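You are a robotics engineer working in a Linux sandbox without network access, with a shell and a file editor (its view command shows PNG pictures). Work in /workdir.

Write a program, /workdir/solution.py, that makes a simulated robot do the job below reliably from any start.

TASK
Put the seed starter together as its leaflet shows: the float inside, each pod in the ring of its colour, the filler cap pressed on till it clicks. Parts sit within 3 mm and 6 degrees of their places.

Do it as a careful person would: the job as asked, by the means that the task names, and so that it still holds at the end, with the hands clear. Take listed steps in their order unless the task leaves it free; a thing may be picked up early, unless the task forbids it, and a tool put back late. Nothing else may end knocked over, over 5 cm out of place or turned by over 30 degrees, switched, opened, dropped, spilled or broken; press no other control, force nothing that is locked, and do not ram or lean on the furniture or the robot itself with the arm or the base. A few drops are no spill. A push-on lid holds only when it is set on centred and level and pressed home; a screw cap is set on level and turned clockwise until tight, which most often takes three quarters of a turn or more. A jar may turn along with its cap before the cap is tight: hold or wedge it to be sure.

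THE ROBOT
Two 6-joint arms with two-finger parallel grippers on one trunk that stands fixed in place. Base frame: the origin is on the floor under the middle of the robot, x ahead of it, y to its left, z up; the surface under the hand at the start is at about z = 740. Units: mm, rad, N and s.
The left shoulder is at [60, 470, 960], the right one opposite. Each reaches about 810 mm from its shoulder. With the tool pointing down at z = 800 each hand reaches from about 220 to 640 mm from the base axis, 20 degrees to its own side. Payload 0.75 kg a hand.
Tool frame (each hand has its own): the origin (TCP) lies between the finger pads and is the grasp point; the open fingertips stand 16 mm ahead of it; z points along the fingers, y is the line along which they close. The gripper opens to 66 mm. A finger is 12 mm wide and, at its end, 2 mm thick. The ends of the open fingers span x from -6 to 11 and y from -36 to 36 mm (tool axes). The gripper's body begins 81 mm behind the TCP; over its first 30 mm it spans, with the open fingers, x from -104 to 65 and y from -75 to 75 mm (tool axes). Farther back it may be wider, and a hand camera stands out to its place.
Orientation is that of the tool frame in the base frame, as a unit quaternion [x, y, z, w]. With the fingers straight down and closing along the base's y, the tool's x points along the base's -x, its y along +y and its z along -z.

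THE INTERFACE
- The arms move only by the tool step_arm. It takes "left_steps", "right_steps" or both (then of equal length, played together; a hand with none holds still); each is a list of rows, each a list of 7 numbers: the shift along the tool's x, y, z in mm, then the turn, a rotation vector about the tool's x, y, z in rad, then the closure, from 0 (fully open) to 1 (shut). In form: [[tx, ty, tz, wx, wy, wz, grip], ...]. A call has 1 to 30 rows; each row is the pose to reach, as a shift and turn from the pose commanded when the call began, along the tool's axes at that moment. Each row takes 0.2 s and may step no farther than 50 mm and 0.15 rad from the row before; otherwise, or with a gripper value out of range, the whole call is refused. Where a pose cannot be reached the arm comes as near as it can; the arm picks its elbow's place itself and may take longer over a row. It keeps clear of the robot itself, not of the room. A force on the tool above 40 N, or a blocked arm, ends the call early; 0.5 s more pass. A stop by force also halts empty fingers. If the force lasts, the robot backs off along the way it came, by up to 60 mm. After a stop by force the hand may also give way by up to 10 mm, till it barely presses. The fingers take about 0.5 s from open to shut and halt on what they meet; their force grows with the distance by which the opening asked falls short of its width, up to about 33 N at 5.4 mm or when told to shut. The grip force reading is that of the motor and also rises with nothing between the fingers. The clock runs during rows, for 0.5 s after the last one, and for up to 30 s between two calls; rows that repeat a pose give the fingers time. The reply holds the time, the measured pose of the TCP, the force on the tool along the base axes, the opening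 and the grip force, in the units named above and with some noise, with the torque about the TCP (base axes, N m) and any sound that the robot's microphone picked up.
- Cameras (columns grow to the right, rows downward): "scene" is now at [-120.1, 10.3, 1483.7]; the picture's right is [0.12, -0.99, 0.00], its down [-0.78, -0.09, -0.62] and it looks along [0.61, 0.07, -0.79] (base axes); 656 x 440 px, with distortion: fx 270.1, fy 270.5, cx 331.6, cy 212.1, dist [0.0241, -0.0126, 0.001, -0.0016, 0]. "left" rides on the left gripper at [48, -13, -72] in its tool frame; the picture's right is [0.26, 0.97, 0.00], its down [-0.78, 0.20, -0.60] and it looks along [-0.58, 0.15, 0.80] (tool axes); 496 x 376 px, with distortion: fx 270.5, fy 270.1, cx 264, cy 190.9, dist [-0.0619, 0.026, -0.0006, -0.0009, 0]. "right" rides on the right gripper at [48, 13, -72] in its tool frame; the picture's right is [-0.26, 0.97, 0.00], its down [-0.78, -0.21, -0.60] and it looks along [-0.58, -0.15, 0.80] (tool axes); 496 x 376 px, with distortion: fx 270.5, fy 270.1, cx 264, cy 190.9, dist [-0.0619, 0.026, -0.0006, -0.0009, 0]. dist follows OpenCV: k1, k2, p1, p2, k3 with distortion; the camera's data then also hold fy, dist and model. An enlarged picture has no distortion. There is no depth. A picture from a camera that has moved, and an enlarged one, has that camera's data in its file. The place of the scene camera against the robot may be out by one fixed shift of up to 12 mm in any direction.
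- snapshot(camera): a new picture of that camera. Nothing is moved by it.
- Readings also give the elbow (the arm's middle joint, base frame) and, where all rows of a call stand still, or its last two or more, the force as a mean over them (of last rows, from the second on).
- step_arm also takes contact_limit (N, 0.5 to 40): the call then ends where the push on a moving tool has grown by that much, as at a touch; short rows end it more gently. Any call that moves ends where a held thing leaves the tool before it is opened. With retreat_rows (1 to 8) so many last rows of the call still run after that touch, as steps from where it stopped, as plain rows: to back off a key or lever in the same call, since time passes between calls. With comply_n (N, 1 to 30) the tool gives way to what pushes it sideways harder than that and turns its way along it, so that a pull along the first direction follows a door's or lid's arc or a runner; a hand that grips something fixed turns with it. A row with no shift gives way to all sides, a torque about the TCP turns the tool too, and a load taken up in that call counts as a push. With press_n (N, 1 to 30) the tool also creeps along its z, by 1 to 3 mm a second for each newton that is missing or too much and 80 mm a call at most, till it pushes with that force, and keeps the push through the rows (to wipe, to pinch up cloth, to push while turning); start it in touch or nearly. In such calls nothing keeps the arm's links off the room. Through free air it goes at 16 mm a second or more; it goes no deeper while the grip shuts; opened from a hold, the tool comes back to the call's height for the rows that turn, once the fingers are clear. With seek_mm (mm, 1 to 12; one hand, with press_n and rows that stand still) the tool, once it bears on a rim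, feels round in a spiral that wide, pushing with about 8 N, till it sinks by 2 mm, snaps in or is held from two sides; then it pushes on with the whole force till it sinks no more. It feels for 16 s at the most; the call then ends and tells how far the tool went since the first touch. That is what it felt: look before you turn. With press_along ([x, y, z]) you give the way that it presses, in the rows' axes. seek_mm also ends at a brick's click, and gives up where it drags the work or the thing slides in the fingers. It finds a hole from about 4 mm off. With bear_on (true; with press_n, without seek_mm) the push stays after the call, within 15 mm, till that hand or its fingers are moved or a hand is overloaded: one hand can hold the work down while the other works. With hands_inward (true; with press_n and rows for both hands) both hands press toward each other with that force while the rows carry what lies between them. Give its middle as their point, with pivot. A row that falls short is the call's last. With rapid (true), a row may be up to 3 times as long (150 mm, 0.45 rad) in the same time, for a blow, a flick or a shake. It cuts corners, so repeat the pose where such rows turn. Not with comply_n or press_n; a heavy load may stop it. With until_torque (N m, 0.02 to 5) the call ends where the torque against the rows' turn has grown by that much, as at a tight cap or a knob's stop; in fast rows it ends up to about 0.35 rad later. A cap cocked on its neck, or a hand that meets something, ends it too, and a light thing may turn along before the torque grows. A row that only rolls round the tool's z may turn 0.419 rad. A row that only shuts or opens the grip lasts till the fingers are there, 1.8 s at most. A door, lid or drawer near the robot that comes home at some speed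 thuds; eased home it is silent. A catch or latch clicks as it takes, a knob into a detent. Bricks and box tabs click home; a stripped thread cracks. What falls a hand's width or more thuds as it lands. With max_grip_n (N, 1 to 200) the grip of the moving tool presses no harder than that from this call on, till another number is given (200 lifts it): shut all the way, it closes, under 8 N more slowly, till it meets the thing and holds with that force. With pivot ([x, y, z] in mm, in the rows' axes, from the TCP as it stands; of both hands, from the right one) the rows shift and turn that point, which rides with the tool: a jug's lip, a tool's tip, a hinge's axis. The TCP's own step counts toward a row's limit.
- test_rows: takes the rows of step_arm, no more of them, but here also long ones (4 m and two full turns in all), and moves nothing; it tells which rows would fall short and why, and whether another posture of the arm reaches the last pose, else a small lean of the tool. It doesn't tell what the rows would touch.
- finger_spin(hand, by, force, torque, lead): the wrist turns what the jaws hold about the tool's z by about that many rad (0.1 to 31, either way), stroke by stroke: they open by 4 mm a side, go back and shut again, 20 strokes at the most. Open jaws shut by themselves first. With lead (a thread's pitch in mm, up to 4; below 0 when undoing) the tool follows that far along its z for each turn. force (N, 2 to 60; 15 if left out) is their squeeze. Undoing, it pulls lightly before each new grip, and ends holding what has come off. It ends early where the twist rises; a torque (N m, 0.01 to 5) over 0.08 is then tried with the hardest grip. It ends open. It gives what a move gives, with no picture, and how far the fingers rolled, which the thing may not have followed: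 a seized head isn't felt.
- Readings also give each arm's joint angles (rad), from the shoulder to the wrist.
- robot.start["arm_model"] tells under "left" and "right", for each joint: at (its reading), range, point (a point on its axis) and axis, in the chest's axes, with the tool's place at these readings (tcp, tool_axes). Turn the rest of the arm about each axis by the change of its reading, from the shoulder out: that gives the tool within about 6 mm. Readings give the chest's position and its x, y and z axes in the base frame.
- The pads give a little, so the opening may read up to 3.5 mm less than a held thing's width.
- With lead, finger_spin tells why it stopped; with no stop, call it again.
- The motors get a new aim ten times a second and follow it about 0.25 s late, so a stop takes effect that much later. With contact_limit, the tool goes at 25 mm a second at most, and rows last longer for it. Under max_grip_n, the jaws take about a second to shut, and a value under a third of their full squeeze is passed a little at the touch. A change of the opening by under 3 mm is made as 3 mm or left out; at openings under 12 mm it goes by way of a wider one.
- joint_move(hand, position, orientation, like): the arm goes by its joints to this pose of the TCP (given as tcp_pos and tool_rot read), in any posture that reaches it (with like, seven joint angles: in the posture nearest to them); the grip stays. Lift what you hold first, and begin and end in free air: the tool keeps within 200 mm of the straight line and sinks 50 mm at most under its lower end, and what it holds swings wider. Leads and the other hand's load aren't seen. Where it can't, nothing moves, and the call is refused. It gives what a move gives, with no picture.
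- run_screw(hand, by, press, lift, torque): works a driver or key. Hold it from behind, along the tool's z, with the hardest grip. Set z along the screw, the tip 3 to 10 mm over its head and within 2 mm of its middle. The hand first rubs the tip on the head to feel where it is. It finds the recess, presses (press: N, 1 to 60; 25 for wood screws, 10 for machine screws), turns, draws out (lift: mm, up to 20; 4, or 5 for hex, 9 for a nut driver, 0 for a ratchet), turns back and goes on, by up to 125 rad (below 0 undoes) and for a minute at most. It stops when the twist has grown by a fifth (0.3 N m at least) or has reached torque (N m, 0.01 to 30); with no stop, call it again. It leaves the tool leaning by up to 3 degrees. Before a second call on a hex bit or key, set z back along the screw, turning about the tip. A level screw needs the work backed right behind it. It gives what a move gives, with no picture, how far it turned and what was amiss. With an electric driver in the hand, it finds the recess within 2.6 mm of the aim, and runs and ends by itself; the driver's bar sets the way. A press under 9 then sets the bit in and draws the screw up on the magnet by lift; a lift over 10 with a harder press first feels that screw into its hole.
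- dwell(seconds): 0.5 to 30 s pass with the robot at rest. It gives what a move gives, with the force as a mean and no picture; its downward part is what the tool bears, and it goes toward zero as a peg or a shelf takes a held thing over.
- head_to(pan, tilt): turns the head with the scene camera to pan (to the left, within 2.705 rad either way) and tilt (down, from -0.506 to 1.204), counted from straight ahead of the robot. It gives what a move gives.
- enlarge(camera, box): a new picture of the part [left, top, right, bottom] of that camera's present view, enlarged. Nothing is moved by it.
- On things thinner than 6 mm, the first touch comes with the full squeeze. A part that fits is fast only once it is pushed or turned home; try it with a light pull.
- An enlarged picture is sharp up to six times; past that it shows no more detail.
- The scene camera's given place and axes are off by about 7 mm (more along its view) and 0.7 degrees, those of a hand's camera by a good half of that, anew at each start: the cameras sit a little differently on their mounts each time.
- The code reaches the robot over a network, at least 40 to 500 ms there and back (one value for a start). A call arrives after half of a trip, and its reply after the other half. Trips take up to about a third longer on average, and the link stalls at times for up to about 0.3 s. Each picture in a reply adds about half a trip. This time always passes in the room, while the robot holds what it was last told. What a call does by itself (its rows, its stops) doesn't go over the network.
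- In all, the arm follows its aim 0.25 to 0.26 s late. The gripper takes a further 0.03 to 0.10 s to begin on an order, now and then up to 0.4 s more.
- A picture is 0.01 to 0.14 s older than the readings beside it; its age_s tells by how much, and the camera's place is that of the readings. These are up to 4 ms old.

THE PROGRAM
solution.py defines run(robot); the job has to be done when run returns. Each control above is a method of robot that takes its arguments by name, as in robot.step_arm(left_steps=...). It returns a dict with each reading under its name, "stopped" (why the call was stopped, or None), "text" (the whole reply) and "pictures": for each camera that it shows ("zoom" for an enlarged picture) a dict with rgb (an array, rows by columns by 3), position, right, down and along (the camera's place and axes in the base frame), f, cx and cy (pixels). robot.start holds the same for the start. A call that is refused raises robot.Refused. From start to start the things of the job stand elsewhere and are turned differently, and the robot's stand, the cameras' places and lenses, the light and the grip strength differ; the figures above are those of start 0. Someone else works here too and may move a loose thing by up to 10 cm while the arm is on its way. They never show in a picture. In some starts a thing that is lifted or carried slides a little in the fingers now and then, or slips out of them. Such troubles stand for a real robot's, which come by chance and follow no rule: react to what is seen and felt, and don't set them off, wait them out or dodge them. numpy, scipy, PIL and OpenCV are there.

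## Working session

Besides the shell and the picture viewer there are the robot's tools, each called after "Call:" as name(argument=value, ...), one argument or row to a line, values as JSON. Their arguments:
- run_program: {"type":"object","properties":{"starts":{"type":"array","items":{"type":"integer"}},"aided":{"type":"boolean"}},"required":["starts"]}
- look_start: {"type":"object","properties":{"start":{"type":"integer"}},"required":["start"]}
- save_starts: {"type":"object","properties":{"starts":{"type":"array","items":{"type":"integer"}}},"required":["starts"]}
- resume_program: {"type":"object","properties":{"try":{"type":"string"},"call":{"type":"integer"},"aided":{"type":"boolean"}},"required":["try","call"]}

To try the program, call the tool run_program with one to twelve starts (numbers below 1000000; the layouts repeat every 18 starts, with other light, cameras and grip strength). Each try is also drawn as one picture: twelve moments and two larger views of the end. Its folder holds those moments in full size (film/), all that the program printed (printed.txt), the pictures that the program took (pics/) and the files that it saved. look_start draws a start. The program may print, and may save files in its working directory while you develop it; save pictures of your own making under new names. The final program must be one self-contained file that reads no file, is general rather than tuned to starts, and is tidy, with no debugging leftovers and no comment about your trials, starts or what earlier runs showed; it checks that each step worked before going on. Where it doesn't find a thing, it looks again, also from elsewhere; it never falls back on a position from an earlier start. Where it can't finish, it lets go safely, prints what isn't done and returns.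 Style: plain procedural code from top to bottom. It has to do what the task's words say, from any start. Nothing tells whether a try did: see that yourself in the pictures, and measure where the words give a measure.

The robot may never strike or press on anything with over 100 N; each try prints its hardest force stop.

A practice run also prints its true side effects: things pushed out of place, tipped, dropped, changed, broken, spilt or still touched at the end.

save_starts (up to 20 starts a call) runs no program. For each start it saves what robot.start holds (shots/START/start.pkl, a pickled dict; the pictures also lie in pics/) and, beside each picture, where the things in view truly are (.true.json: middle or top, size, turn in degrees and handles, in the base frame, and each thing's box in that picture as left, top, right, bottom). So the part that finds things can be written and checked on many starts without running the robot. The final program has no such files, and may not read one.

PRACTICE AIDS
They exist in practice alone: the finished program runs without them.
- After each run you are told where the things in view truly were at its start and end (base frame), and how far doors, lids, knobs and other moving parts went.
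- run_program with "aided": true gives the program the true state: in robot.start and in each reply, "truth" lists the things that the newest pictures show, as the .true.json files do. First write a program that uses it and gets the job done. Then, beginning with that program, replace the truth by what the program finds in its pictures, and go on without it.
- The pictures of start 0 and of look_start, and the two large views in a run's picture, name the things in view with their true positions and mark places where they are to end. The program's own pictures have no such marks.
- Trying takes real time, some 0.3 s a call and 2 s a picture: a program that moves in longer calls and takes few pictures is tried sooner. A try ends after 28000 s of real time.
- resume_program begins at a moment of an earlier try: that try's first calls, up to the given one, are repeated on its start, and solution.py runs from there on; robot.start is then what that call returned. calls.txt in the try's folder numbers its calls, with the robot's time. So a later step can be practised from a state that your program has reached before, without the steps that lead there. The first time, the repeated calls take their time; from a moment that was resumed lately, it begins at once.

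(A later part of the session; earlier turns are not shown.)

```bash
cd /workdir; cat src/10_geom.py src/20_arm.py
```

```text
from functools import cache
from itertools import islice, product

import cv2
import numpy as np
from scipy.linalg import block_diag
from scipy.optimize import linear_sum_assignment
from scipy.spatial import cKDTree
from scipy.spatial.transform import Rotation

# ---------------------------------------------------------------- poses (4 x 4 matrices, mm)

DEGREES = np.r_[1, 1, 1, [np.pi / 180] * 3]


def rot(vector):
    return Rotation.from_rotvec(vector).as_matrix()


def rotvec(R):
    return Rotation.from_matrix(R).as_rotvec()


def rx(a):
    c, s = np.cos(a), np.sin(a)
    return np.array([[1, 0, 0], [0, c, -s], [0, s, c]])


def ry(a):
    c, s = np.cos(a), np.sin(a)
    return np.array([[c, 0, s], [0, 1, 0], [-s, 0, c]])


def rz(a):
    c, s = np.cos(a), np.sin(a)
    return np.array([[c, -s, 0], [s, c, 0], [0, 0, 1]])


def pose(p=(0, 0, 0), R=None):
    T = np.eye(4)
    T[:3, 3] = p
    if R is not None:
        T[:3, :3] = R
    return T


def inv(T):
    return np.linalg.inv(T)


def apply(T, points):
    return np.asarray(points, float) @ T[:3, :3].T + T[:3, 3]


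def shifted(T, shift):
    return pose(T[:3, 3] + shift, T[:3, :3])


def nudged(T, step):
    """T moved by step = (shift, turn about its own origin), both along the outer axes."""
    return pose(T[:3, 3] + step[:3], rot(step[3:]) @ T[:3, :3])


def difference(A, B):
    """The step that takes B to A."""
    return np.r_[A[:3, 3] - B[:3, 3], rotvec(A[:3, :3] @ B[:3, :3].T)]


def yaw_of(T):
    return np.arctan2(T[1, 0] - T[0, 1], T[0, 0] + T[1, 1])


def lean_of(T):
    return np.arccos(np.clip(T[2, 2], -1, 1))


def unit(v):
    return v / (np.linalg.norm(v, axis=-1, keepdims=True) + 1e-12)


def norm(v):
    return float(np.linalg.norm(v))


# ---------------------------------------------------------------- the arms

HANDS = ("left", "right")
OTHER = {"left": "right", "right": "left"}
SHOULDER = {"left": np.array([60.0, 470, 960]), "right": np.array([60.0, -470, 960])}
UPPER_ARM, FOREARM, HAND = np.array([59.55, 0, 300]), 300.0, 199.7
WRIST_TO_TOOL = np.array([[0, 0, 1.0], [0, 1, 0], [-1, 0, 0]])
JOINT_LAG = np.array([[-2, 4, 2, -2, -5, -2], [3, 27, 18, 2, 6, 2]]) * 1e-3  # reading less command: rising, falling
JOINT_JUMP = np.array([2.5, 3, 3.5, 3, 3.5, 3]) * 1e-3  # how far a sticking joint lands from its aim
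STIFFNESS = np.array([43, 265, 227, 10, 37, 10]) * 1e3  # N mm a radian
ERRORS = np.r_[[0.03] * 6, np.tile(DEGREES, 2) * np.repeat([5, 0.5, 3, 1], 3)]  # likely sizes: joints, base, tool
SIGHTING = np.repeat([1.8, 0.7], 3)  # how far one sighting of the tool strays from them
MIDDLE = np.array([450.0, 0, 800])
ARM = {}


class Setback(Exception):
    """A step did not go as planned."""


def forward(hand, q):
    upper = rz(q[0]) @ ry(q[1])
    fore = upper @ ry(q[2] - np.pi / 2)
    wrist = fore @ rx(q[3]) @ ry(q[4]) @ rx(q[5])
    return pose(SHOULDER[hand] + upper @ UPPER_ARM + fore[:, 0] * FOREARM + wrist[:, 0] * HAND, wrist @ WRIST_TO_TOOL)


def backward(hand, T):
    """The joint angles for a tool pose as it would be read, and the wrist's distance from the shoulder."""
    wrist = T[:3, 3] - T[:3, 2] * HAND - SHOULDER[hand]
    upper, stretch = norm(UPPER_ARM), norm(wrist)
    d = np.clip(stretch, 100, upper + FOREARM - 1)
    waist, rise = np.arctan2(wrist[1], wrist[0]), np.arctan2(wrist[2], np.hypot(wrist[0], wrist[1]))
    shoulder = np.arctan2(UPPER_ARM[2], UPPER_ARM[0]) - rise \
        - np.arccos((upper ** 2 + d * d - FOREARM ** 2) / (2 * upper * d))
    pitch = np.arccos((FOREARM ** 2 + d * d - upper ** 2) / (2 * FOREARM * d)) - rise
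    M = (rz(waist) @ ry(pitch)).T @ T[:3, :3] @ WRIST_TO_TOOL.T
    return np.array([waist, shoulder, pitch + np.pi / 2 - shoulder, np.arctan2(M[1, 0], -M[2, 0]),
                     np.arccos(np.clip(M[0, 0], -1, 1)), np.arctan2(M[0, 1], M[0, 2])]), stretch


def effect_of_joints(hand, q, tip):
    """The step of a point of the tool for each radian of each joint."""
    here = forward(hand, q) @ pose(tip)
    return np.stack([difference(forward(hand, q + 1e-4 * e) @ pose(tip), here) / 1e-4 for e in np.eye(6)], axis=1)


def expected(hand, read):
    """The pose of a tool that reads so, by what is learnt of the errors of its joints, its base and its own mount."""
    arm = ARM[hand]
    return arm["base"] @ forward(hand, backward(hand, read)[0] + arm["errors"][:6]) @ arm["tip"]


def effect_of_errors(hand):
    """How these errors move the tool as it stands."""
    arm, base = ARM[hand], np.eye(6)
    base[:3, 3:] = np.cross(np.eye(3), arm["read"][:3, 3] - MIDDLE).T
    return np.c_[effect_of_joints(hand, arm["q"], (0, 0, 0)), base, np.kron(np.eye(2), arm["read"][:3, :3])]


def true_pose(hand, read):
    T = expected(hand, read)
    return pose(T[:3, 3] + ARM[hand]["shift"], T[:3, :3] @ ARM[hand]["twist"])


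def joints(hand, T):
    """The joint readings for a true tool pose, and the wrist's distance from the shoulder."""
    arm = ARM[hand]
    T = pose(T[:3, 3] - arm["shift"], T[:3, :3] @ arm["twist"].T)
    q, stretch = backward(hand, inv(arm["base"]) @ T @ inv(arm["tip"]))
    return q - arm["errors"][:6], stretch


def tool(hand):
    """Where the tool truly is, by its reading and what the cameras showed of its error."""
    return true_pose(hand, ARM[hand]["read"])


def learn(hand, T):
    """Updates the arm's errors by a sighting of the tool at T. A surprising sighting counts less."""
    arm, effect = ARM[hand], effect_of_errors(hand)
    surprise, spread = difference(T, expected(hand, arm["read"])), effect @ arm["spread"] @ effect.T
    noise = np.diag((SIGHTING * DEGREES) ** 2)
    noise *= max(1, surprise @ np.linalg.solve(spread + noise, surprise) / 5)
    gain = arm["spread"] @ effect.T @ inv(spread + noise)
    arm["sightings"] += 1
    arm["errors"], arm["spread"] = arm["errors"] + gain @ surprise, arm["spread"] - gain @ effect @ arm["spread"]
    arm["base"], arm["tip"] = nudged(pose(MIDDLE), arm["errors"][6:12]) @ pose(-MIDDLE), nudged(pose(), arm["errors"][12:])


def correct(hand, T):
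    """Takes T for the true pose of the tool as it stands."""
    arm, guess = ARM[hand], expected(hand, ARM[hand]["read"])
    arm["shift"], arm["twist"] = T[:3, 3] - guess[:3, 3], guess[:3, :3].T @ T[:3, :3]
    arm["seen at"] = arm["read"]
    if arm["held"]:
        arm["held"]["T"] = T @ arm["hold"]


def way_unseen(hand):
    """How far the tool went since it was last seen."""
    step = difference(ARM[hand]["read"], ARM[hand]["seen at"])
    return norm(step[:3]) + 300 * norm(step[3:])


def doubt(hand):
    """How sure the tool's pose is (3 x mm, 3 x degrees)."""
    effect = effect_of_errors(hand)
    most = np.sqrt((np.diag(effect @ ARM[hand]["spread"] @ effect.T) / DEGREES ** 2).reshape(2, 3).max(axis=1))
    return np.repeat(np.minimum((0.8, 0.3) + way_unseen(hand) * np.array([0.03, 0.008]),
                                np.hypot(most, (2.2, 0.6)).clip(0, (9, 3.5))), 3)


def strain(hand, T):
    """How awkward a true tool pose is for the arm; from 1 on it is not used."""
    q, stretch = joints(hand, T)
    return max((stretch - 500) / 94, (0.6 - q[4]) / 0.42, (q[4] - 1.6) / 0.45, (0.25 - q[1]) / 0.23,
               (q[1] - 0.9) / 0.26, (q[2] - 2.3) / 0.6, (abs(q[3]) - 0.4) / 1.0, (abs(q[5]) - 1.5) / 1.3, (abs(q[0]) - 1.3) / 0.4, 0)


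def take_in(reply):
    for hand in HANDS:
        arm = ARM[hand]
        arm["angles"] = reply[hand + "_joint angles"]
        arm["q"] = np.delete(arm["angles"], 2) * ([-1, 1, 1, -1, 1, -1] if hand == "left" else 1)
        arm["read"] = pose(reply[hand + "_tcp_pos"], forward(hand, arm["q"])[:3, :3])
        arm["gap"] = reply[hand + "_finger_gap"]
        arm["force"] = np.array(reply[hand + "_contact_force"])
        if arm["held"]:
            arm["held"]["T"] = tool(hand) @ arm["hold"]
    return reply


def take_command(robot, hand):
    """Makes the commanded pose known, by commanding one just over the pose that is read."""
    arm = ARM[hand]
    arm["command"] = shifted(arm["read"], (0, 0, 10))
    take_in(robot.joint_move(hand=hand, position=arm["command"][:3, 3].tolist(), like=arm["angles"],
                             orientation=Rotation.from_matrix(arm["command"][:3, :3]).as_quat().tolist()))
    arm["stopped"] = False


def play(robot, hand, commands, **options):
    """Sends commanded poses as rows."""
    arm = ARM[hand]
    poses = [arm["command"]]
    for T in commands:
        start, step = poses[-1], difference(T, poses[-1])
        count = int(max(norm(step[:3]) / 48, norm(step[3:]) / 0.14)) + 1
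        poses += [nudged(start, step * (k + 1) / count) for k in range(count)]
    for first in range(1, len(poses), 30):
        chunk = [inv(arm["command"]) @ T for T in poses[first:first + 30]]
        rows = [[*map(float, T[:3, 3]), *map(float, rotvec(T[:3, :3])), arm["grip"]] for T in chunk]
        reply = take_in(robot.step_arm(**{hand + "_steps": rows}, **options))
        arm["clicked"] |= "snap" in reply["text"] or "click" in reply["text"]
        arm["command"] = poses[first:first + 30][-1]
        arm["stopped"] = reply["stopped"] or "out of reach" in reply["text"] and "a pose is out of reach"
        if arm["stopped"]:
            raise Setback(f"the {hand} arm was stopped: {arm['stopped']}")


def follow(robot, hand, path, push=None, tip=(0, 0, 0)):
    """Goes through joint angles, commanding each joint ahead by what its friction will hold it back.
    With push, the joints are also wound up so that the point tip of the tool presses down with that force."""
    arm = ARM[hand]
    last, lag = arm["q"], arm["q"] - backward(hand, arm["command"])[0]
    lag = np.clip(lag, arm["lag"][0] - 0.005, arm["lag"][1] + 0.005)
    commands, run = [], np.zeros(6)
    for q, force in zip(path, np.broadcast_to(push or 0 if np.ndim(push) == 0 else push, len(path))):
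        move = q - last
        lag += np.clip(np.where(move > 0, *arm["lag"]) - lag, -6 * np.abs(move), 6 * np.abs(move))
        run = np.where(run * move >= 0, run, 0) + move
        wound = effect_of_joints(hand, q, tip)[2] * force / STIFFNESS if force else 0
        commands.append(forward(hand, q - lag - wound))
        last = q
    play(robot, hand, commands)
    if push is None:
        miss = np.clip(arm["q"] - last, -0.01, 0.01)
        arm["lag"] += 0.25 * miss * np.array([run > 0.015, run < -0.015])


def eased(count):
    s = np.arange(1, count + 1) / count
    return 0.35 * s + 0.65 * s * s * (3 - 2 * s)


def glide(robot, hand, goal, pace=20.0, **options):
    """Takes the tool straight to a true pose, by about pace mm a row."""
    start = tool(hand)
    step = difference(goal, start)
    count = int(max(norm(step[:3]), 300 * norm(step[3:])) / pace) + 2
    follow(robot, hand, [joints(hand, nudged(start, step * s))[0] for s in eased(count)], **options)


def settle(robot, hand, goal, tip, leeway, tries=8):
    """Brings the point tip of the tool to within leeway (3 x mm, 3 x degrees) of its place in the goal pose.
    The joints move in small jumps, so each try moves only those of them that promise the best result."""
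    arm = ARM[hand]
    scale, before = np.array(leeway, float) * DEGREES, np.inf
    for attempt in range(tries + 1):
        miss = difference(goal @ pose(tip), tool(hand) @ pose(tip)) / scale
        note("  settle", miss * scale / DEGREES)  #D
        if max(norm(miss[:2]), *np.abs(miss[2:])) < 1 or attempt == tries:
            return
        left = (miss * scale)[:3]
        if norm(left) > 8 and norm(left - before) < 0.25 * norm(left):
            raise Setback(f"the {hand} hand is held up by something")
        before = left
        effect = effect_of_joints(hand, arm["q"], tip) / scale[:, None]
        options = []
        for subset in range(1, 64):
            used = (subset >> np.arange(6)) & 1
            A = effect * used
            move = np.linalg.solve(A.T @ A + np.eye(6) * 100, A.T @ miss)
            options.append((np.sum((miss - A @ move) ** 2) + np.sum((A * JOINT_JUMP) ** 2), subset, move))
        move = min(options)[2]
        command = backward(hand, arm["command"])[0]
        slack = (arm["q"] - command - np.where(move > 0, *arm["lag"])) * np.sign(move)
        command += move + np.sign(move) * np.maximum(slack, 0) * (np.abs(move) > 5e-4)
        play(robot, hand, [forward(hand, command)])


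def set_jaws(robot, hand, gap, force=200):
    """Opens the jaws to gap, or with gap 0 shuts them with that force."""
    ARM[hand]["grip"] = float(np.clip(1 - gap / 66, 0, 1))
    play(robot, hand, [ARM[hand]["command"]] * (1 if gap else 3), max_grip_n=force)
```

```bash
cd /workdir; cat src/30_vision.py src/40_parts.py
```

```text
# ---------------------------------------------------------------- solids and their visible edges


def solid(profile, at=(0, 0, 0), core=(0, 0), rim=None, lines=None, hides=True, fine=False):
    """A profile [(r, z), ...], material on its left, swept round a rectangle of half sizes core.

    rim is the colour by which its outline is known; lines gives {corner: (colour, side)} for edges
    within the outline, where side is 1 if that colour lies before the corner and -1 if after it.
    A fine solid is looked for only in close pictures."""
    profile = np.array(profile, float)
    low, size = profile[:, 1].min(), np.array([profile[:, 0].max(), np.ptp(profile[:, 1])])
    section = np.zeros((int(size[1] * 4) + 1, int(size[0] * 4) + 1), np.uint8)
    cv2.fillPoly(section, [np.round((profile - (0, low)) * 4).astype(np.int32)], 1)
    return dict(profile=profile, frame=pose(at), core=np.array(core, float), rim=rim, lines=lines or {},
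                hides=hides, fine=fine, section=section, low=low,
                box=np.array([[*(-size[0] - np.array(core)), low], [*(size[0] + np.array(core)), low + size[1]]]))


def wire(start, end, out, colour):
    """A single straight edge, with colour on the side away from out."""
    ends = np.array([start, end], float)
    return dict(ends=ends, out=np.array(out, float), colour=colour, frame=pose(), hides=False, fine=False,
                box=np.sort(ends, axis=0))


def inside(part, points):
    """Which of the points (in the solid's frame) lie in its material."""
    r = np.hypot(*np.maximum(np.abs(points[:, :2]) - part["core"], 0).T)
    column, row = np.round(r * 4).astype(int), np.round((points[:, 2] - part["low"]) * 4).astype(int)
    near = (row >= 0) & (row < part["section"].shape[0]) & (column < part["section"].shape[1])
    near[near] = part["section"][row[near], column[near]] > 0
    return near


def outline(core, radius, spacing):
    """Points round a core rectangle, with their outward directions."""
    count = max(2, int(np.ceil(radius * np.pi / 2 / spacing)))
    bases, directions = [], []
    corners = core * np.array([[1, 1], [-1, 1], [-1, -1], [1, -1], [1, 1]])
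    for k in range(4):
        turn = (k + (np.arange(count) + 0.5) / count) * np.pi / 2
        length = int(round(norm(corners[k + 1] - corners[k]) / spacing))
        along = (np.arange(length)[:, None] + 0.5) / max(length, 1)
        bases += [np.tile(corners[k], (count, 1)), corners[k] + along * (corners[k + 1] - corners[k])]
        turn = np.r_[turn, np.full(length, (k + 1) * np.pi / 2)]
        directions.append(np.c_[np.cos(turn), np.sin(turn)])
    return np.vstack(bases), np.vstack(directions)


def solid_edges(part, eye, spacing):
    """The edges of a solid as seen from eye: a list of (points, tangents, outward ways, colour, is outline)."""
    if "ends" in part:
        start, end = part["ends"]
        count = int(norm(end - start) / spacing) + 1
        return [(start + (np.arange(count)[:, None] + 0.5) / count * (end - start),
                 np.tile(unit(end - start), (count, 1)), np.tile(part["out"], (count, 1)), part["colour"], False)]
    profile, found = part["profile"], []
    step = unit(np.diff(profile, axis=0))
    normal = np.c_[step[:, 1], -step[:, 0]]
    for i in range(len(profile)):
        line = part["lines"].get(i)
        if profile[i, 0] + part["core"].max() < 1 or not (line or part["rim"]):
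            continue
        before, after = max(i - 1, 0), min(i, len(step) - 1)
        base, way = outline(part["core"], profile[i, 0], spacing)
        points = np.c_[base + way * profile[i, 0], np.full(len(way), profile[i, 1])]
        tangents = np.c_[-way[:, 1], way[:, 0], np.zeros(len(way))]
        faces = [np.c_[way * normal[k, 0], np.full(len(way), normal[k, 1])] for k in (before, after)]
        seen = [np.sum(face * unit(eye - points), axis=1) for face in faces]
        if part["rim"] and step[before, 0] * step[after, 1] - step[before, 1] * step[after, 0] > 0:
            keep = seen[0] * seen[1] < 0
            found.append((points[keep], tangents[keep], (faces[0] + faces[1])[keep], part["rim"], True))
        if line:
            keep = (seen[0] > 0.03) & (seen[1] > 0.03) if line[0] == "any" or before == after \
                else seen[0 if line[1] > 0 else 1] > 0.03
            k = before if line[1] > 0 else after
            out = np.c_[way * step[k, 0], np.full(len(way), step[k, 1])] * line[1]
            found.append((points[keep], tangents[keep], out[keep], line[0], False))
    for k in range(len(step) if part["rim"] else 0):
        if normal[k, 0] < 0.2:
            continue
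        length = norm(profile[k + 1] - profile[k])
        count = int(round(length / spacing))
        run = profile[k] + (np.arange(count)[:, None] + 0.5) / max(count, 1) * (profile[k + 1] - profile[k])
        for corner in np.unique(part["core"] * np.array([[1, 1], [-1, 1], [-1, -1], [1, -1]]) + 0.0, axis=0):
            to_eye = eye[:2] - corner
            c = (profile[k, 0] - normal[k, 1] * (eye[2] - profile[k, 1]) / normal[k, 0]) / (norm(to_eye) + 1e-9)
            for turn in (np.arctan2(to_eye[1], to_eye[0]) + np.array([-1, 1]) * np.arccos(c)) if abs(c) < 1 else []:
                way = np.array([np.cos(turn), np.sin(turn)])
                if count and np.all(way * corner >= 0):
                    found.append((np.c_[corner + run[:, :1] * way, run[:, 1]],
                                  np.tile(np.r_[way * step[k, 0], step[k, 1]], (count, 1)),
                                  np.tile(np.r_[way * normal[k, 0], normal[k, 1]], (count, 1)), part["rim"], True))
    return found


def crossed(points, ways, things):
    """Which rays from the points, along the ways given with their lengths, pass through the things."""
    lengths, ways = np.linalg.norm(ways, axis=1), unit(ways)
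    blocked = np.zeros(len(points), bool)
    for shape, T in things if len(points) else []:
        for part in [part for part in shape if part["hides"]]:
            back = inv(T @ part["frame"])
            start, way = apply(back, points), ways @ back[:3, :3].T
            ends = (part["box"][:, None] - start) / np.where(np.abs(way) < 1e-9, 1e-9, way)
            first = np.maximum(ends.min(axis=0).max(axis=1), 3.5)
            last = np.minimum(ends.max(axis=0).min(axis=1), lengths)
            hit = np.flatnonzero((last > first) & ~blocked)
            if len(hit):
                count = int(min((last - first)[hit].max() / 1.2, 150)) + 2
                t = first[hit, None] + (last - first)[hit, None] * np.linspace(0, 1, count)
                probes = start[hit, None] + t[..., None] * way[hit, None]
                depth = inside(part, probes.reshape(-1, 3)).reshape(len(hit), count)
                blocked[hit] = depth.any(axis=1)
    return blocked


# ---------------------------------------------------------------- pictures

GAMMA = 1.6
WIDE = (8, 5, 3, 2, 1.5, 1, 1)  # how many pixels off the edges may be, round by round
FAINT = ("pale", "faint")  # edges that many a light leaves unseen; they count less


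def make_view(picture):
    """A picture with its camera's pose as given."""
    u, _, v = np.linalg.svd(np.array([picture["right"], picture["down"], picture["along"]], float).T)
    return dict(image=cv2.GaussianBlur(picture["rgb"].astype(np.float32), (0, 0), 0.7),
                T=pose(picture["position"], u @ v), f=np.array([picture["f"], picture.get("fy", picture["f"])]),
                centre=np.array([picture["cx"], picture["cy"]]), dist=picture.get("dist", [0] * 5), cover=None)


def to_pixels(view, points):
    """Pixels of points given in the camera's frame."""
    x, y = (points[..., :2] / np.maximum(points[..., 2:], 1)).T
    k1, k2, p1, p2 = view["dist"][:4]
    r = np.minimum(x * x + y * y, 2.5)
    gain = 1 + k1 * r + k2 * r * r
    return np.array([x * gain + 2 * p1 * x * y + p2 * (r + 2 * x * x),
                     y * gain + 2 * p2 * x * y + p1 * (r + 2 * y * y)]).T * view["f"] + view["centre"]


def project(view, points):
    return to_pixels(view, apply(inv(view["T"]), points))


def on_plane(view, pixel, z):
    """Where the ray through a pixel meets the level z."""
    target = np.r_[(np.asarray(pixel) - view["centre"]) / view["f"], 1] * 100
    ray = target.copy()
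    for _ in range(4):
        ray[:2] -= (to_pixels(view, ray) - pixel) / view["f"] * 100
    ray = view["T"][:3, :3] @ ray
    return view["T"][:3, 3] + ray * (z - view["T"][2, 3]) / ray[2]


def sample(image, pixels):
    flat = pixels.reshape(len(pixels), -1, 2).astype(np.float32)
    got = cv2.remap(image, flat[..., 0], flat[..., 1], cv2.INTER_LINEAR, borderMode=cv2.BORDER_REPLICATE)
    return got.reshape(pixels.shape[:-1] + image.shape[2:])


def likeness(rgb, colour):
    """How much pixels look like a colour; a clear edge is a step of about 1."""
    r, g, b = np.moveaxis(rgb, -1, 0) / (rgb.max(axis=-1) + 15)
    if colour == "red":
        value = (r - g - 1.3 * np.abs(g - b)) / 0.45
    elif colour == "yellow":
        value = (g - b - 1.1 * np.maximum(r - g, 1.5 * (g - r)) - 0.05) / 0.22
    elif colour == "blue":
        value = (b - np.maximum(g, r) - 0.02) / 0.18
    elif colour == "teal":
        value = (np.minimum(g, b) - r - 1.5 * np.maximum(b - g, 0) - 0.03) / 0.3
    elif colour == "orange":
        value = np.minimum((r - g - 0.2) / 0.22, (g - b - 0.04) / 0.1)
    elif colour == "pale":
        return np.minimum(g - r, 0.05) / 0.3 + np.log(rgb[..., 1] + 15) / 1.5
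    else:
        value = np.log(rgb.mean(axis=-1) + 15) / 0.7
        return -value if colour == "dark" else value
    return np.clip(value, 0, 1)


def edges_in_view(view, group, T, others=(), pitch=4.0):
    """The unhidden edge points of a group [(shape, pose), ...] that stands at T, in the group's frame, with
    their tangents, outward ways and colours."""
    eye, to_camera = apply(inv(T), view["T"][:3, 3]), inv(view["T"]) @ T
    height, width = view["image"].shape[:2]
    found = [(np.zeros((0, 3)),) * 3 + (np.zeros(0, "U8"),)]
    for shape, place in group:
        for part in shape:
            frame = place @ part["frame"]
            middle = apply(to_camera @ frame, part["box"].mean(axis=0))
            size = norm(np.ptp(part["box"], axis=0)) / 2
            off = np.abs(to_pixels(view, middle) - (width / 2, height / 2)) - (width / 2, height / 2)
            if middle[2] < -size or (middle[2] > size and off.max() > 1.5 * size * view["f"][0] / (middle[2] - size)):
                continue
            spacing = pitch * max(norm(middle), 50) / view["f"][0]
            if part["fine"] and spacing > 0.8 * pitch:
                continue
            pieces = [(apply(frame, points), tangents @ frame[:3, :3].T, outs @ frame[:3, :3].T,
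                       np.full(len(points), colour, "U8"), np.full(len(points), is_rim and colour != "any"))
                      for points, tangents, outs, colour, is_rim in solid_edges(part, apply(inv(frame), eye), spacing)]
            if pieces:
                points, tangents, outs, colours, rims = [np.concatenate(column) for column in zip(*pieces)]
                beside = (points + 0.6 * unit(outs))[rims]
                rims[rims] = crossed(beside, beside - eye, [(shape, place)])
                found.append((points[~rims], tangents[~rims], outs[~rims], colours[~rims]))
    points, tangents, outs, colours = [np.concatenate(column) for column in zip(*found)]
    local = apply(to_camera, points)
    pixels = to_pixels(view, local)
    keep = (local[:, 2] > 20) & np.all((pixels > 4) & (pixels < (width - 5, height - 5)), axis=1)
    if view["cover"] is not None:
        keep[keep] = view["cover"][pixels[keep, 1].astype(int), pixels[keep, 0].astype(int)] == 0
    beside = (points + 0.6 * unit(outs))[keep]
    keep[keep] = ~crossed(beside, eye - beside, [*group, *[(shape, inv(T) @ place) for shape, place in others]])
    return points[keep], tangents[keep], outs[keep], colours[keep]


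def edge_pixels(view, T, edges):
    """Pixels and outward picture normals of edge points."""
    points, tangents, outs, _ = edges
    relative = inv(view["T"]) @ T
    pixels, ahead, out = [to_pixels(view, apply(relative, points + d)) for d in (0, 0.2 * tangents, 0.2 * outs)]
    normals = unit(ahead - pixels)[:, ::-1] * (1, -1)
    return pixels, normals * np.where(np.sum(normals * (out - pixels), axis=1) < 0, -1, 1)[:, None]


def contrast(inner, outer, colours):
    """How much the colours on two sides look like the expected edge, from 0 to 1."""
    change = np.linalg.norm(inner - outer, axis=-1) / (0.2 * (inner + outer).mean(axis=-1) + 12)
    strength = change / (change + 0.6)
    for colour in set(colours) - {"any"}:
        pick = colours == colour
        drop = likeness(inner[pick], colour) - likeness(outer[pick], colour)
        strength[pick] *= np.clip(drop * 3, 0, 1)
    return strength


def best_shift(view, T, edges, reach):
    """The shift in the picture, up to reach pixels, that lays the edges best on what is seen."""
    pick = np.unique(np.linspace(0, len(edges[0]) - 1, 160).astype(int))
    edges = [column[pick] for column in edges]
    pixels, normals = edge_pixels(view, T, edges)
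    best = np.zeros(2)
    while True:
        pace = max(reach / 12, 1.0)
        grid = np.arange(-reach, reach + 0.01, pace)
        shifts = best + np.stack(np.meshgrid(grid, grid), axis=-1).reshape(-1, 2)
        image = cv2.GaussianBlur(view["image"], (0, 0), pace / 2) if pace > 1.5 else view["image"]
        places, side = pixels[:, None] + shifts, normals[:, None] * max(1.3, 0.8 * pace)
        score = contrast(sample(image, places - side), sample(image, places + side), edges[3]).mean(axis=0)
        best = shifts[np.argmax(score * (1 - 0.1 * np.sum((shifts - best) ** 2, axis=1) / reach ** 2))]
        if pace <= 2:
            return best
        reach = 1.5 * pace


def match_edges(view, pixels, normals, colours, spread):
    """For each edge point the offset along its normal to the likeliest seen edge, and that edge's strength."""
    steps = np.arange(-np.ceil(2.5 * spread) - 3, np.ceil(2.5 * spread) + 3.1, 0.5)
    along = normals[:, ::-1] * (1, -1)
    line = pixels[:, None] + steps[:, None] * normals[:, None]
    rgb = sum(sample(view["image"], line + k * along[:, None]) for k in (-1.3, 0, 1.3)) / 3
    linear = (rgb / 255) ** GAMMA
    slope = np.linalg.norm(linear[:, 2:] - linear[:, :-2], axis=-1)
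    left, middle, right = slope[:, 1:-3], slope[:, 2:-2], slope[:, 3:-1]
    strength = contrast(rgb[:, :-6], rgb[:, 6:], colours) * ((middle >= left) & (middle > right))
    offsets = steps[3:-3] + 0.25 * (right - left) / np.maximum(2 * middle - left - right, 1e-6)
    best = np.arange(len(pixels)), np.argmax(strength * np.exp(-0.5 * (steps[3:-3] / (1.5 * spread)) ** 2), axis=1)
    return np.clip(offsets[best], steps[0], steps[-1]), strength[best]


def edge_terms(view, T, edges, spread):
    """Offsets of the seen edges, their strength, and how a step of the thing's pose moves them."""
    pixels, normals = edge_pixels(view, T, edges)
    offsets, strength = match_edges(view, pixels, normals, edges[3], spread)
    world = apply(T, edges[0])
    slope = np.stack([np.sum((project(view, world + 0.1 * e) - pixels) * normals, axis=1) / 0.1 for e in np.eye(3)], 1)
    return offsets, strength, np.c_[slope, np.cross(world - T[:3, 3], slope)]


def belief_of(sigma, frame, centre):
    """The weight of a step about centre, for a pose that is sure to sigma (3 x mm, 3 x degrees) in a frame."""
    effect = np.eye(6)
    effect[:3, 3:] = np.cross(np.eye(3), frame[:3, 3] - centre[:3, 3]).T
    effect = np.kron(np.eye(2), frame[:3, :3].T) @ effect / (np.array(sigma, float) * DEGREES)[:, None]
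    return effect.T @ effect


def adjust(sights, centre, beliefs, steps, spreads):
    """Finds the steps about centre, one for each belief, that lay all sights on their edges at once.

    A sight is (view, group in centre's frame, things in the way, sign of each step for that group, and how many
    pixels off its edges may be).
    Gives the steps, their joint weight, and for each sight the share and count of agreeing edge points."""
    belief = sure = block_diag(*beliefs)
    steps = np.array(steps, float)
    for turn, spread in enumerate(spreads):
        poses = [nudged(centre, np.dot(signs, steps)) for *_, signs, _ in sights]
        if turn in (0, 2):
            edges = [edges_in_view(view, group, T, others) for (view, group, others, *_), T in zip(sights, poses)]
        terms = []
        for (view, *_, signs, widest), T, seen in zip(sights, poses, edges):
            reach = min(spread, widest)
            offsets, strength, moves = edge_terms(view, T, seen, reach) if len(seen[0]) > 3 else \
                (np.zeros(0), np.zeros(0), np.zeros((0, 6)))
            worth = np.where(np.isin(seen[3][:len(offsets)], FAINT), 0.3, 1)
            terms.append((offsets, strength, np.kron(signs, moves), np.full(len(offsets), reach), worth))
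        offsets, strength, moves, reach, _ = [np.concatenate(column) for column in zip(*terms)]
        trust = np.concatenate([worth * 120 / max(worth.sum(), 60) for *_, worth in terms])
        step = np.zeros(steps.size)
        for _ in range(4):
            w = trust * np.minimum(strength / 0.4, 1) ** 2 / (1 + ((offsets - moves @ step) / (0.8 * reach)) ** 2) ** 2
            sure = moves.T @ (moves * w[:, None]) + belief
            step = np.linalg.solve(sure, moves.T @ (w * offsets) - belief @ steps.ravel())
        steps += step.reshape(-1, 6)
    scores = []
    for offsets, strength, moves, reach, worth in terms:
        agree = (np.abs(offsets - moves @ step) < 1.2 * reach) * np.minimum(2 * (strength / 0.4) ** 2, 1)
        part = agree * worth / max(worth.sum(), 1)
        scores.append(dict(share=part.sum(), count=int(agree.sum()), strength=part @ strength, visible=len(agree)))
    return steps, sure, scores


def fit(view, group, T, sigma, others=(), search=0.0, spreads=(4, 2.5, 1.5, 1, 1)):
    """Lays a group on its edges in a view. sigma (3 x mm, 3 x degrees) is how sure its pose is beforehand,
    search how far off (mm) it may be. Gives the pose, and the share and count of agreeing edge points."""
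    belief, step = belief_of(sigma, pose(T[:3, 3]), T), np.zeros(6)
    edges = edges_in_view(view, group, T, others) if search else [()]
    if len(edges[0]) > 11:
        world = apply(T, edges[0])
        shift = best_shift(view, T, edges, search * view["f"][0] / norm(world.mean(axis=0) - view["T"][:3, 3]))
        pixels = project(view, world)
        moves = np.stack([(project(view, apply(nudged(T, 1e-3 * e), edges[0])) - pixels).ravel() * 1e3
                          for e in np.eye(6)], axis=1) / np.sqrt(len(pixels))
        wanted = np.tile(shift, len(pixels)) / np.sqrt(len(pixels))
        step = np.linalg.solve(moves.T @ moves + belief, moves.T @ wanted)
    steps, sure, scores = adjust([(view, group, others, [1], np.inf)], T, [belief], [step], spreads)
    return dict(scores[0], T=nudged(T, steps[0]), sure=sure)


def weight_of(found):
    """How much speaks for a fit."""
    return found["strength"] * found["visible"] ** 0.5 if found else 0


def fit_from_afar(view, group, T, sigma, others, search):
    """As a fit from afar may catch the wrong one of two edges, it is made again with a short reach."""
    far = fit(view, group, T, sigma, others, search, WIDE)
    near = [fit(view, group, start, sigma, others, search, WIDE[2:]) for start in (T, far["T"]) if far["share"] < 0.85]
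    return max([far, *near], key=weight_of)


# ---------------------------------------------------------------- the parts (origin under the middle, x to the back)

TABLE = 740.0
COLOURS = ("red", "yellow", "blue")
RINGS = [(x, y) for x in (42, -42) for y in (103, 37, -29)]
TRAY_HOLES = dict(pod=[(x, y, 7) for x in (34, -34) for y in (95, 27, -41)], post=[(19.5, -105, 4)])


def block(x, half, z, corner, bevel, rim=None, lines=None, hides=True):
    """A box with rounded upright corners and bevelled edges."""
    profile = [(0, z[0]), (corner - bevel, z[0]), (corner, z[0] + bevel), (corner, z[1] - bevel),
               (corner - bevel, z[1]), (0, z[1])]
    return solid(profile, (x, 0, 0), (half[0] - corner, half[1] - corner), rim, lines, hides=hides)


def dark_patch(x, half, z):
    return solid([(0.2, z), (0.01, z)], (x, 0, 0.05), half, lines={1: ("light", 1)}, hides=False)


def shape_of(kind, colour=None, seated=False):
    if kind == "tank":
        wall = [(0, 0), (8.5, 0), (8.5, 84.5), (8, 85), (5.5, 85), (5.5, 4), (0, 4)]
        ledge = [(0, 70), (0.1, 70), (0.1, 75.3), (0, 75.3)]
        guide = [(15.2, 4), (19.6, 4), (19.6, 23.6), (15.2, 23.6), (15.2, 4)]
        return [solid(wall, core=(76.5, 136.5), lines={3: ("light", -1), 4: ("faint", 1)}),
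                solid([(0, -0.7), (8.5, -0.7), (8.5, 80)], core=(76.5, 136.5), rim="any", hides=False),
                *[solid(ledge, (x, 0, 0), (2.9, 132), lines={2: ("faint", -1)}) for x in (-79, 79)],
                solid(guide, (40, -100, 0), lines={2: ("light", -1), 3: ("light", 1)}),
                block(104, (19.5, 23.5), (0, 74.5), 3, 0.5, lines={4: ("light", -1)}),
                dark_patch(104, (8.7, 11.5), 74.5)]
    if kind == "deck":
        rings = [solid([(26.4, 6), (21.4, 6)], (x, y, 0.25), lines={0: (c, -1), 1: not seated and (c, 1)}, hides=False)
                 for (x, y), c in zip(RINGS, colour or ["light"] * 6)]
        return [block(0, (80, 140), (0, 6), 6, 0.6, None if seated else "dark"), block(0, (6, 25), (6, 28), 2, 1),
                solid([(12, 6), (15.7, 6), (15.7, 16.6), (12, 16.6), (12, 6)], (-36, -100, 0))] + rings
    if kind == "lamp":
        return [block(0, (25.2, 120), (0, 21), 5.5, 1.8, "light"), block(55, (40, 14), (2.5, 21), 5.5, 1.8, "light"),
                block(104, (17.3, 18.2), (0, 26), 5.5, 0.8, "light"), dark_patch(0, (6.1, 100.3), 21),
                dark_patch(104, (5.2, 8.2), 26)]
    if kind == "tray":
        return [block(0, (60.3, 130.3), (0, 24), 10, 0.8, lines={4: ("any", -1)})]
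    if kind == "post":
        tenon = [(0, 180), (1.55, 180), (1.55, 203), (0.05, 206), (0, 206)]
        return [block(0, (8, 11), (0, 180), 0.3, 0.1, "any", {3: ("any", 1)}),
                solid(tenon, core=(3.5, 6.5), rim="any", lines={2: ("any", 1), 3: ("any", 1)})]
    if kind == "pod":  # once it is seated, its outline is lost against the ring
        body = [(0, 0), (14.2, 0), (18.7, 45.6), (22, 45.6), (22, 59), (18.2, 59), (18.2, 63), (16.5, 66), (15, 66), (0, 66)]
        return [solid(body, rim=None if seated else colour, lines={8: ("light" if seated else colour, 1)}),
                solid(body, lines={4: ("any", 1), 7: ("any", 1)}, hides=False, fine=True)]
    if kind == "dome":
        return [solid([(0, 2.7), (21.4, 2.7), (21.4, 21), (14, 30), (0, 30)], rim="pale"),
                solid([(0, 0), (21.4, 0), (21.4, 2.7), (0, 2.7)], rim="any", lines={2: ("dark", 1)}, fine=True)]
    if kind == "cap":
        body = [(0, 0), (20.1, 0), (20.1, 15.2), (18.4, 18), (0, 18)]
        return [solid(body, rim="teal"), solid(body, lines={2: ("any", 1), 3: ("any", 1)}, hides=False, fine=True)]
    return [solid([(0, 0), (12.5, 0), (14, 1.5), (14, 25), (12.8, 26.5), (6, 26.5), (6, 94), (3, 100), (0, 100)],
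                  rim="orange")]


# Rough bodies for keeping clear: (x, y, half length in x, in y, corner radius, bottom, top).
BULK = {
    "tank": [(0, 0, 85, 145, 8, 0, 4), (40, -100, 20, 20, 20, 4, 24), (104, 0, 20, 24, 3, 0, 75),
             *[(x, 0, 3, 145, 0, 4, 85) for x in (-82, 82)], *[(0, y, 85, 3, 0, 4, 85) for y in (-142, 142)]],
    "deck": [(0, 0, 80, 140, 6, 0, 6), (0, 0, 6, 25, 2, 6, 28), (-36, -100, 16, 16, 16, 6, 17)],
    "lamp": [(0, 0, 25, 120, 5, 0, 21), (55, 0, 40, 14, 5, 2, 21), (104, 0, 18, 18, 5, 0, 26)],
    "tray": [(0, 0, 60, 130, 10, 0, 24)],
    "post": [(0, 0, 8, 11, 0, 0, 206)],
    "pod": [(0, 0, 15, 15, 15, 0, 77), (0, 0, 18, 18, 18, 25, 64), (0, 0, 22, 22, 22, 46, 59)],
    "dome": [(0, 0, 21.5, 21.5, 21.5, 0, 21), (0, 0, 16, 16, 16, 0, 31)],
    "cap": [(0, 0, 20, 20, 20, 0, 18)],
    "float": [(0, 0, 14, 14, 14, 0, 27), (0, 0, 6, 6, 6, 0, 100)],
}
TOPS = dict(tank=(4, 85), deck=(6,), tray=(24,), lamp=(21,))  # the levels on which a part may land
# How a part may lie after a fall: tipped and rolled (degrees), and how high its origin is then.
FALLS = dict(pod=[(80, 0, 14)], float=[(96, 0, 16.5)], dome=[(90, 0, 21.4), (180, 0, 30)], cap=[(90, 0, 20)],
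             post=[(90, 0, 8), (90, 90, 11)])


def finger_edges(gap):
    """The edges of both fingers that their camera sees, in the tool's frame."""
    edges = []
    for side in (-1, 1):
        front, back, root, knuckle = np.array([(9.3, 0.5, 17.7), (-0.85, 0, 17.1), (-20.2, 5.3, -36.6),
                                               (17.5, 18.9, -24.5)]) * (1, side, 1) + (0, side * gap / 2, 0)
        edges += [wire(front, back, (0, -side, 1), "dark"), wire(back, root, (-1, -side, 0), "dark"),
                  wire(front, knuckle, (1, side, 1), "dark")]
    return edges


def gripper_pieces(gap):
    """Corners of the convex pieces of a gripper in the tool's frame: two fingers, then the body."""
    finger = np.array([(10, 0, 17.7), (-1.5, 0, 17.7), (10, 2.5, 16), (-1.5, 2.5, 16), (-25, 6, -50), (-22, 26, -50),
                       (20, 24, -35), (15, 6, -37), (24, 26, -47), (24, 7, -56), (24, 28, -56)], float)
    fingers = [finger * (1, side, 1) + (0, side * gap / 2, 0) for side in (-1, 1)]
    box = np.array([(x, y, z) for x in (0, 1) for y in (0, 1) for z in (0, 1)])
    return fingers + [low + box * np.subtract(high, low) for low, high in
                      [((-28, -gap / 2 - 30, -85), (28, gap / 2 + 30, -50)), ((-104, -75, -111), (65, 75, -81)),
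                       ((30, -28, -100), (68, 28, -64)), ((-45, -45, -230), (45, 45, -111))]]
```

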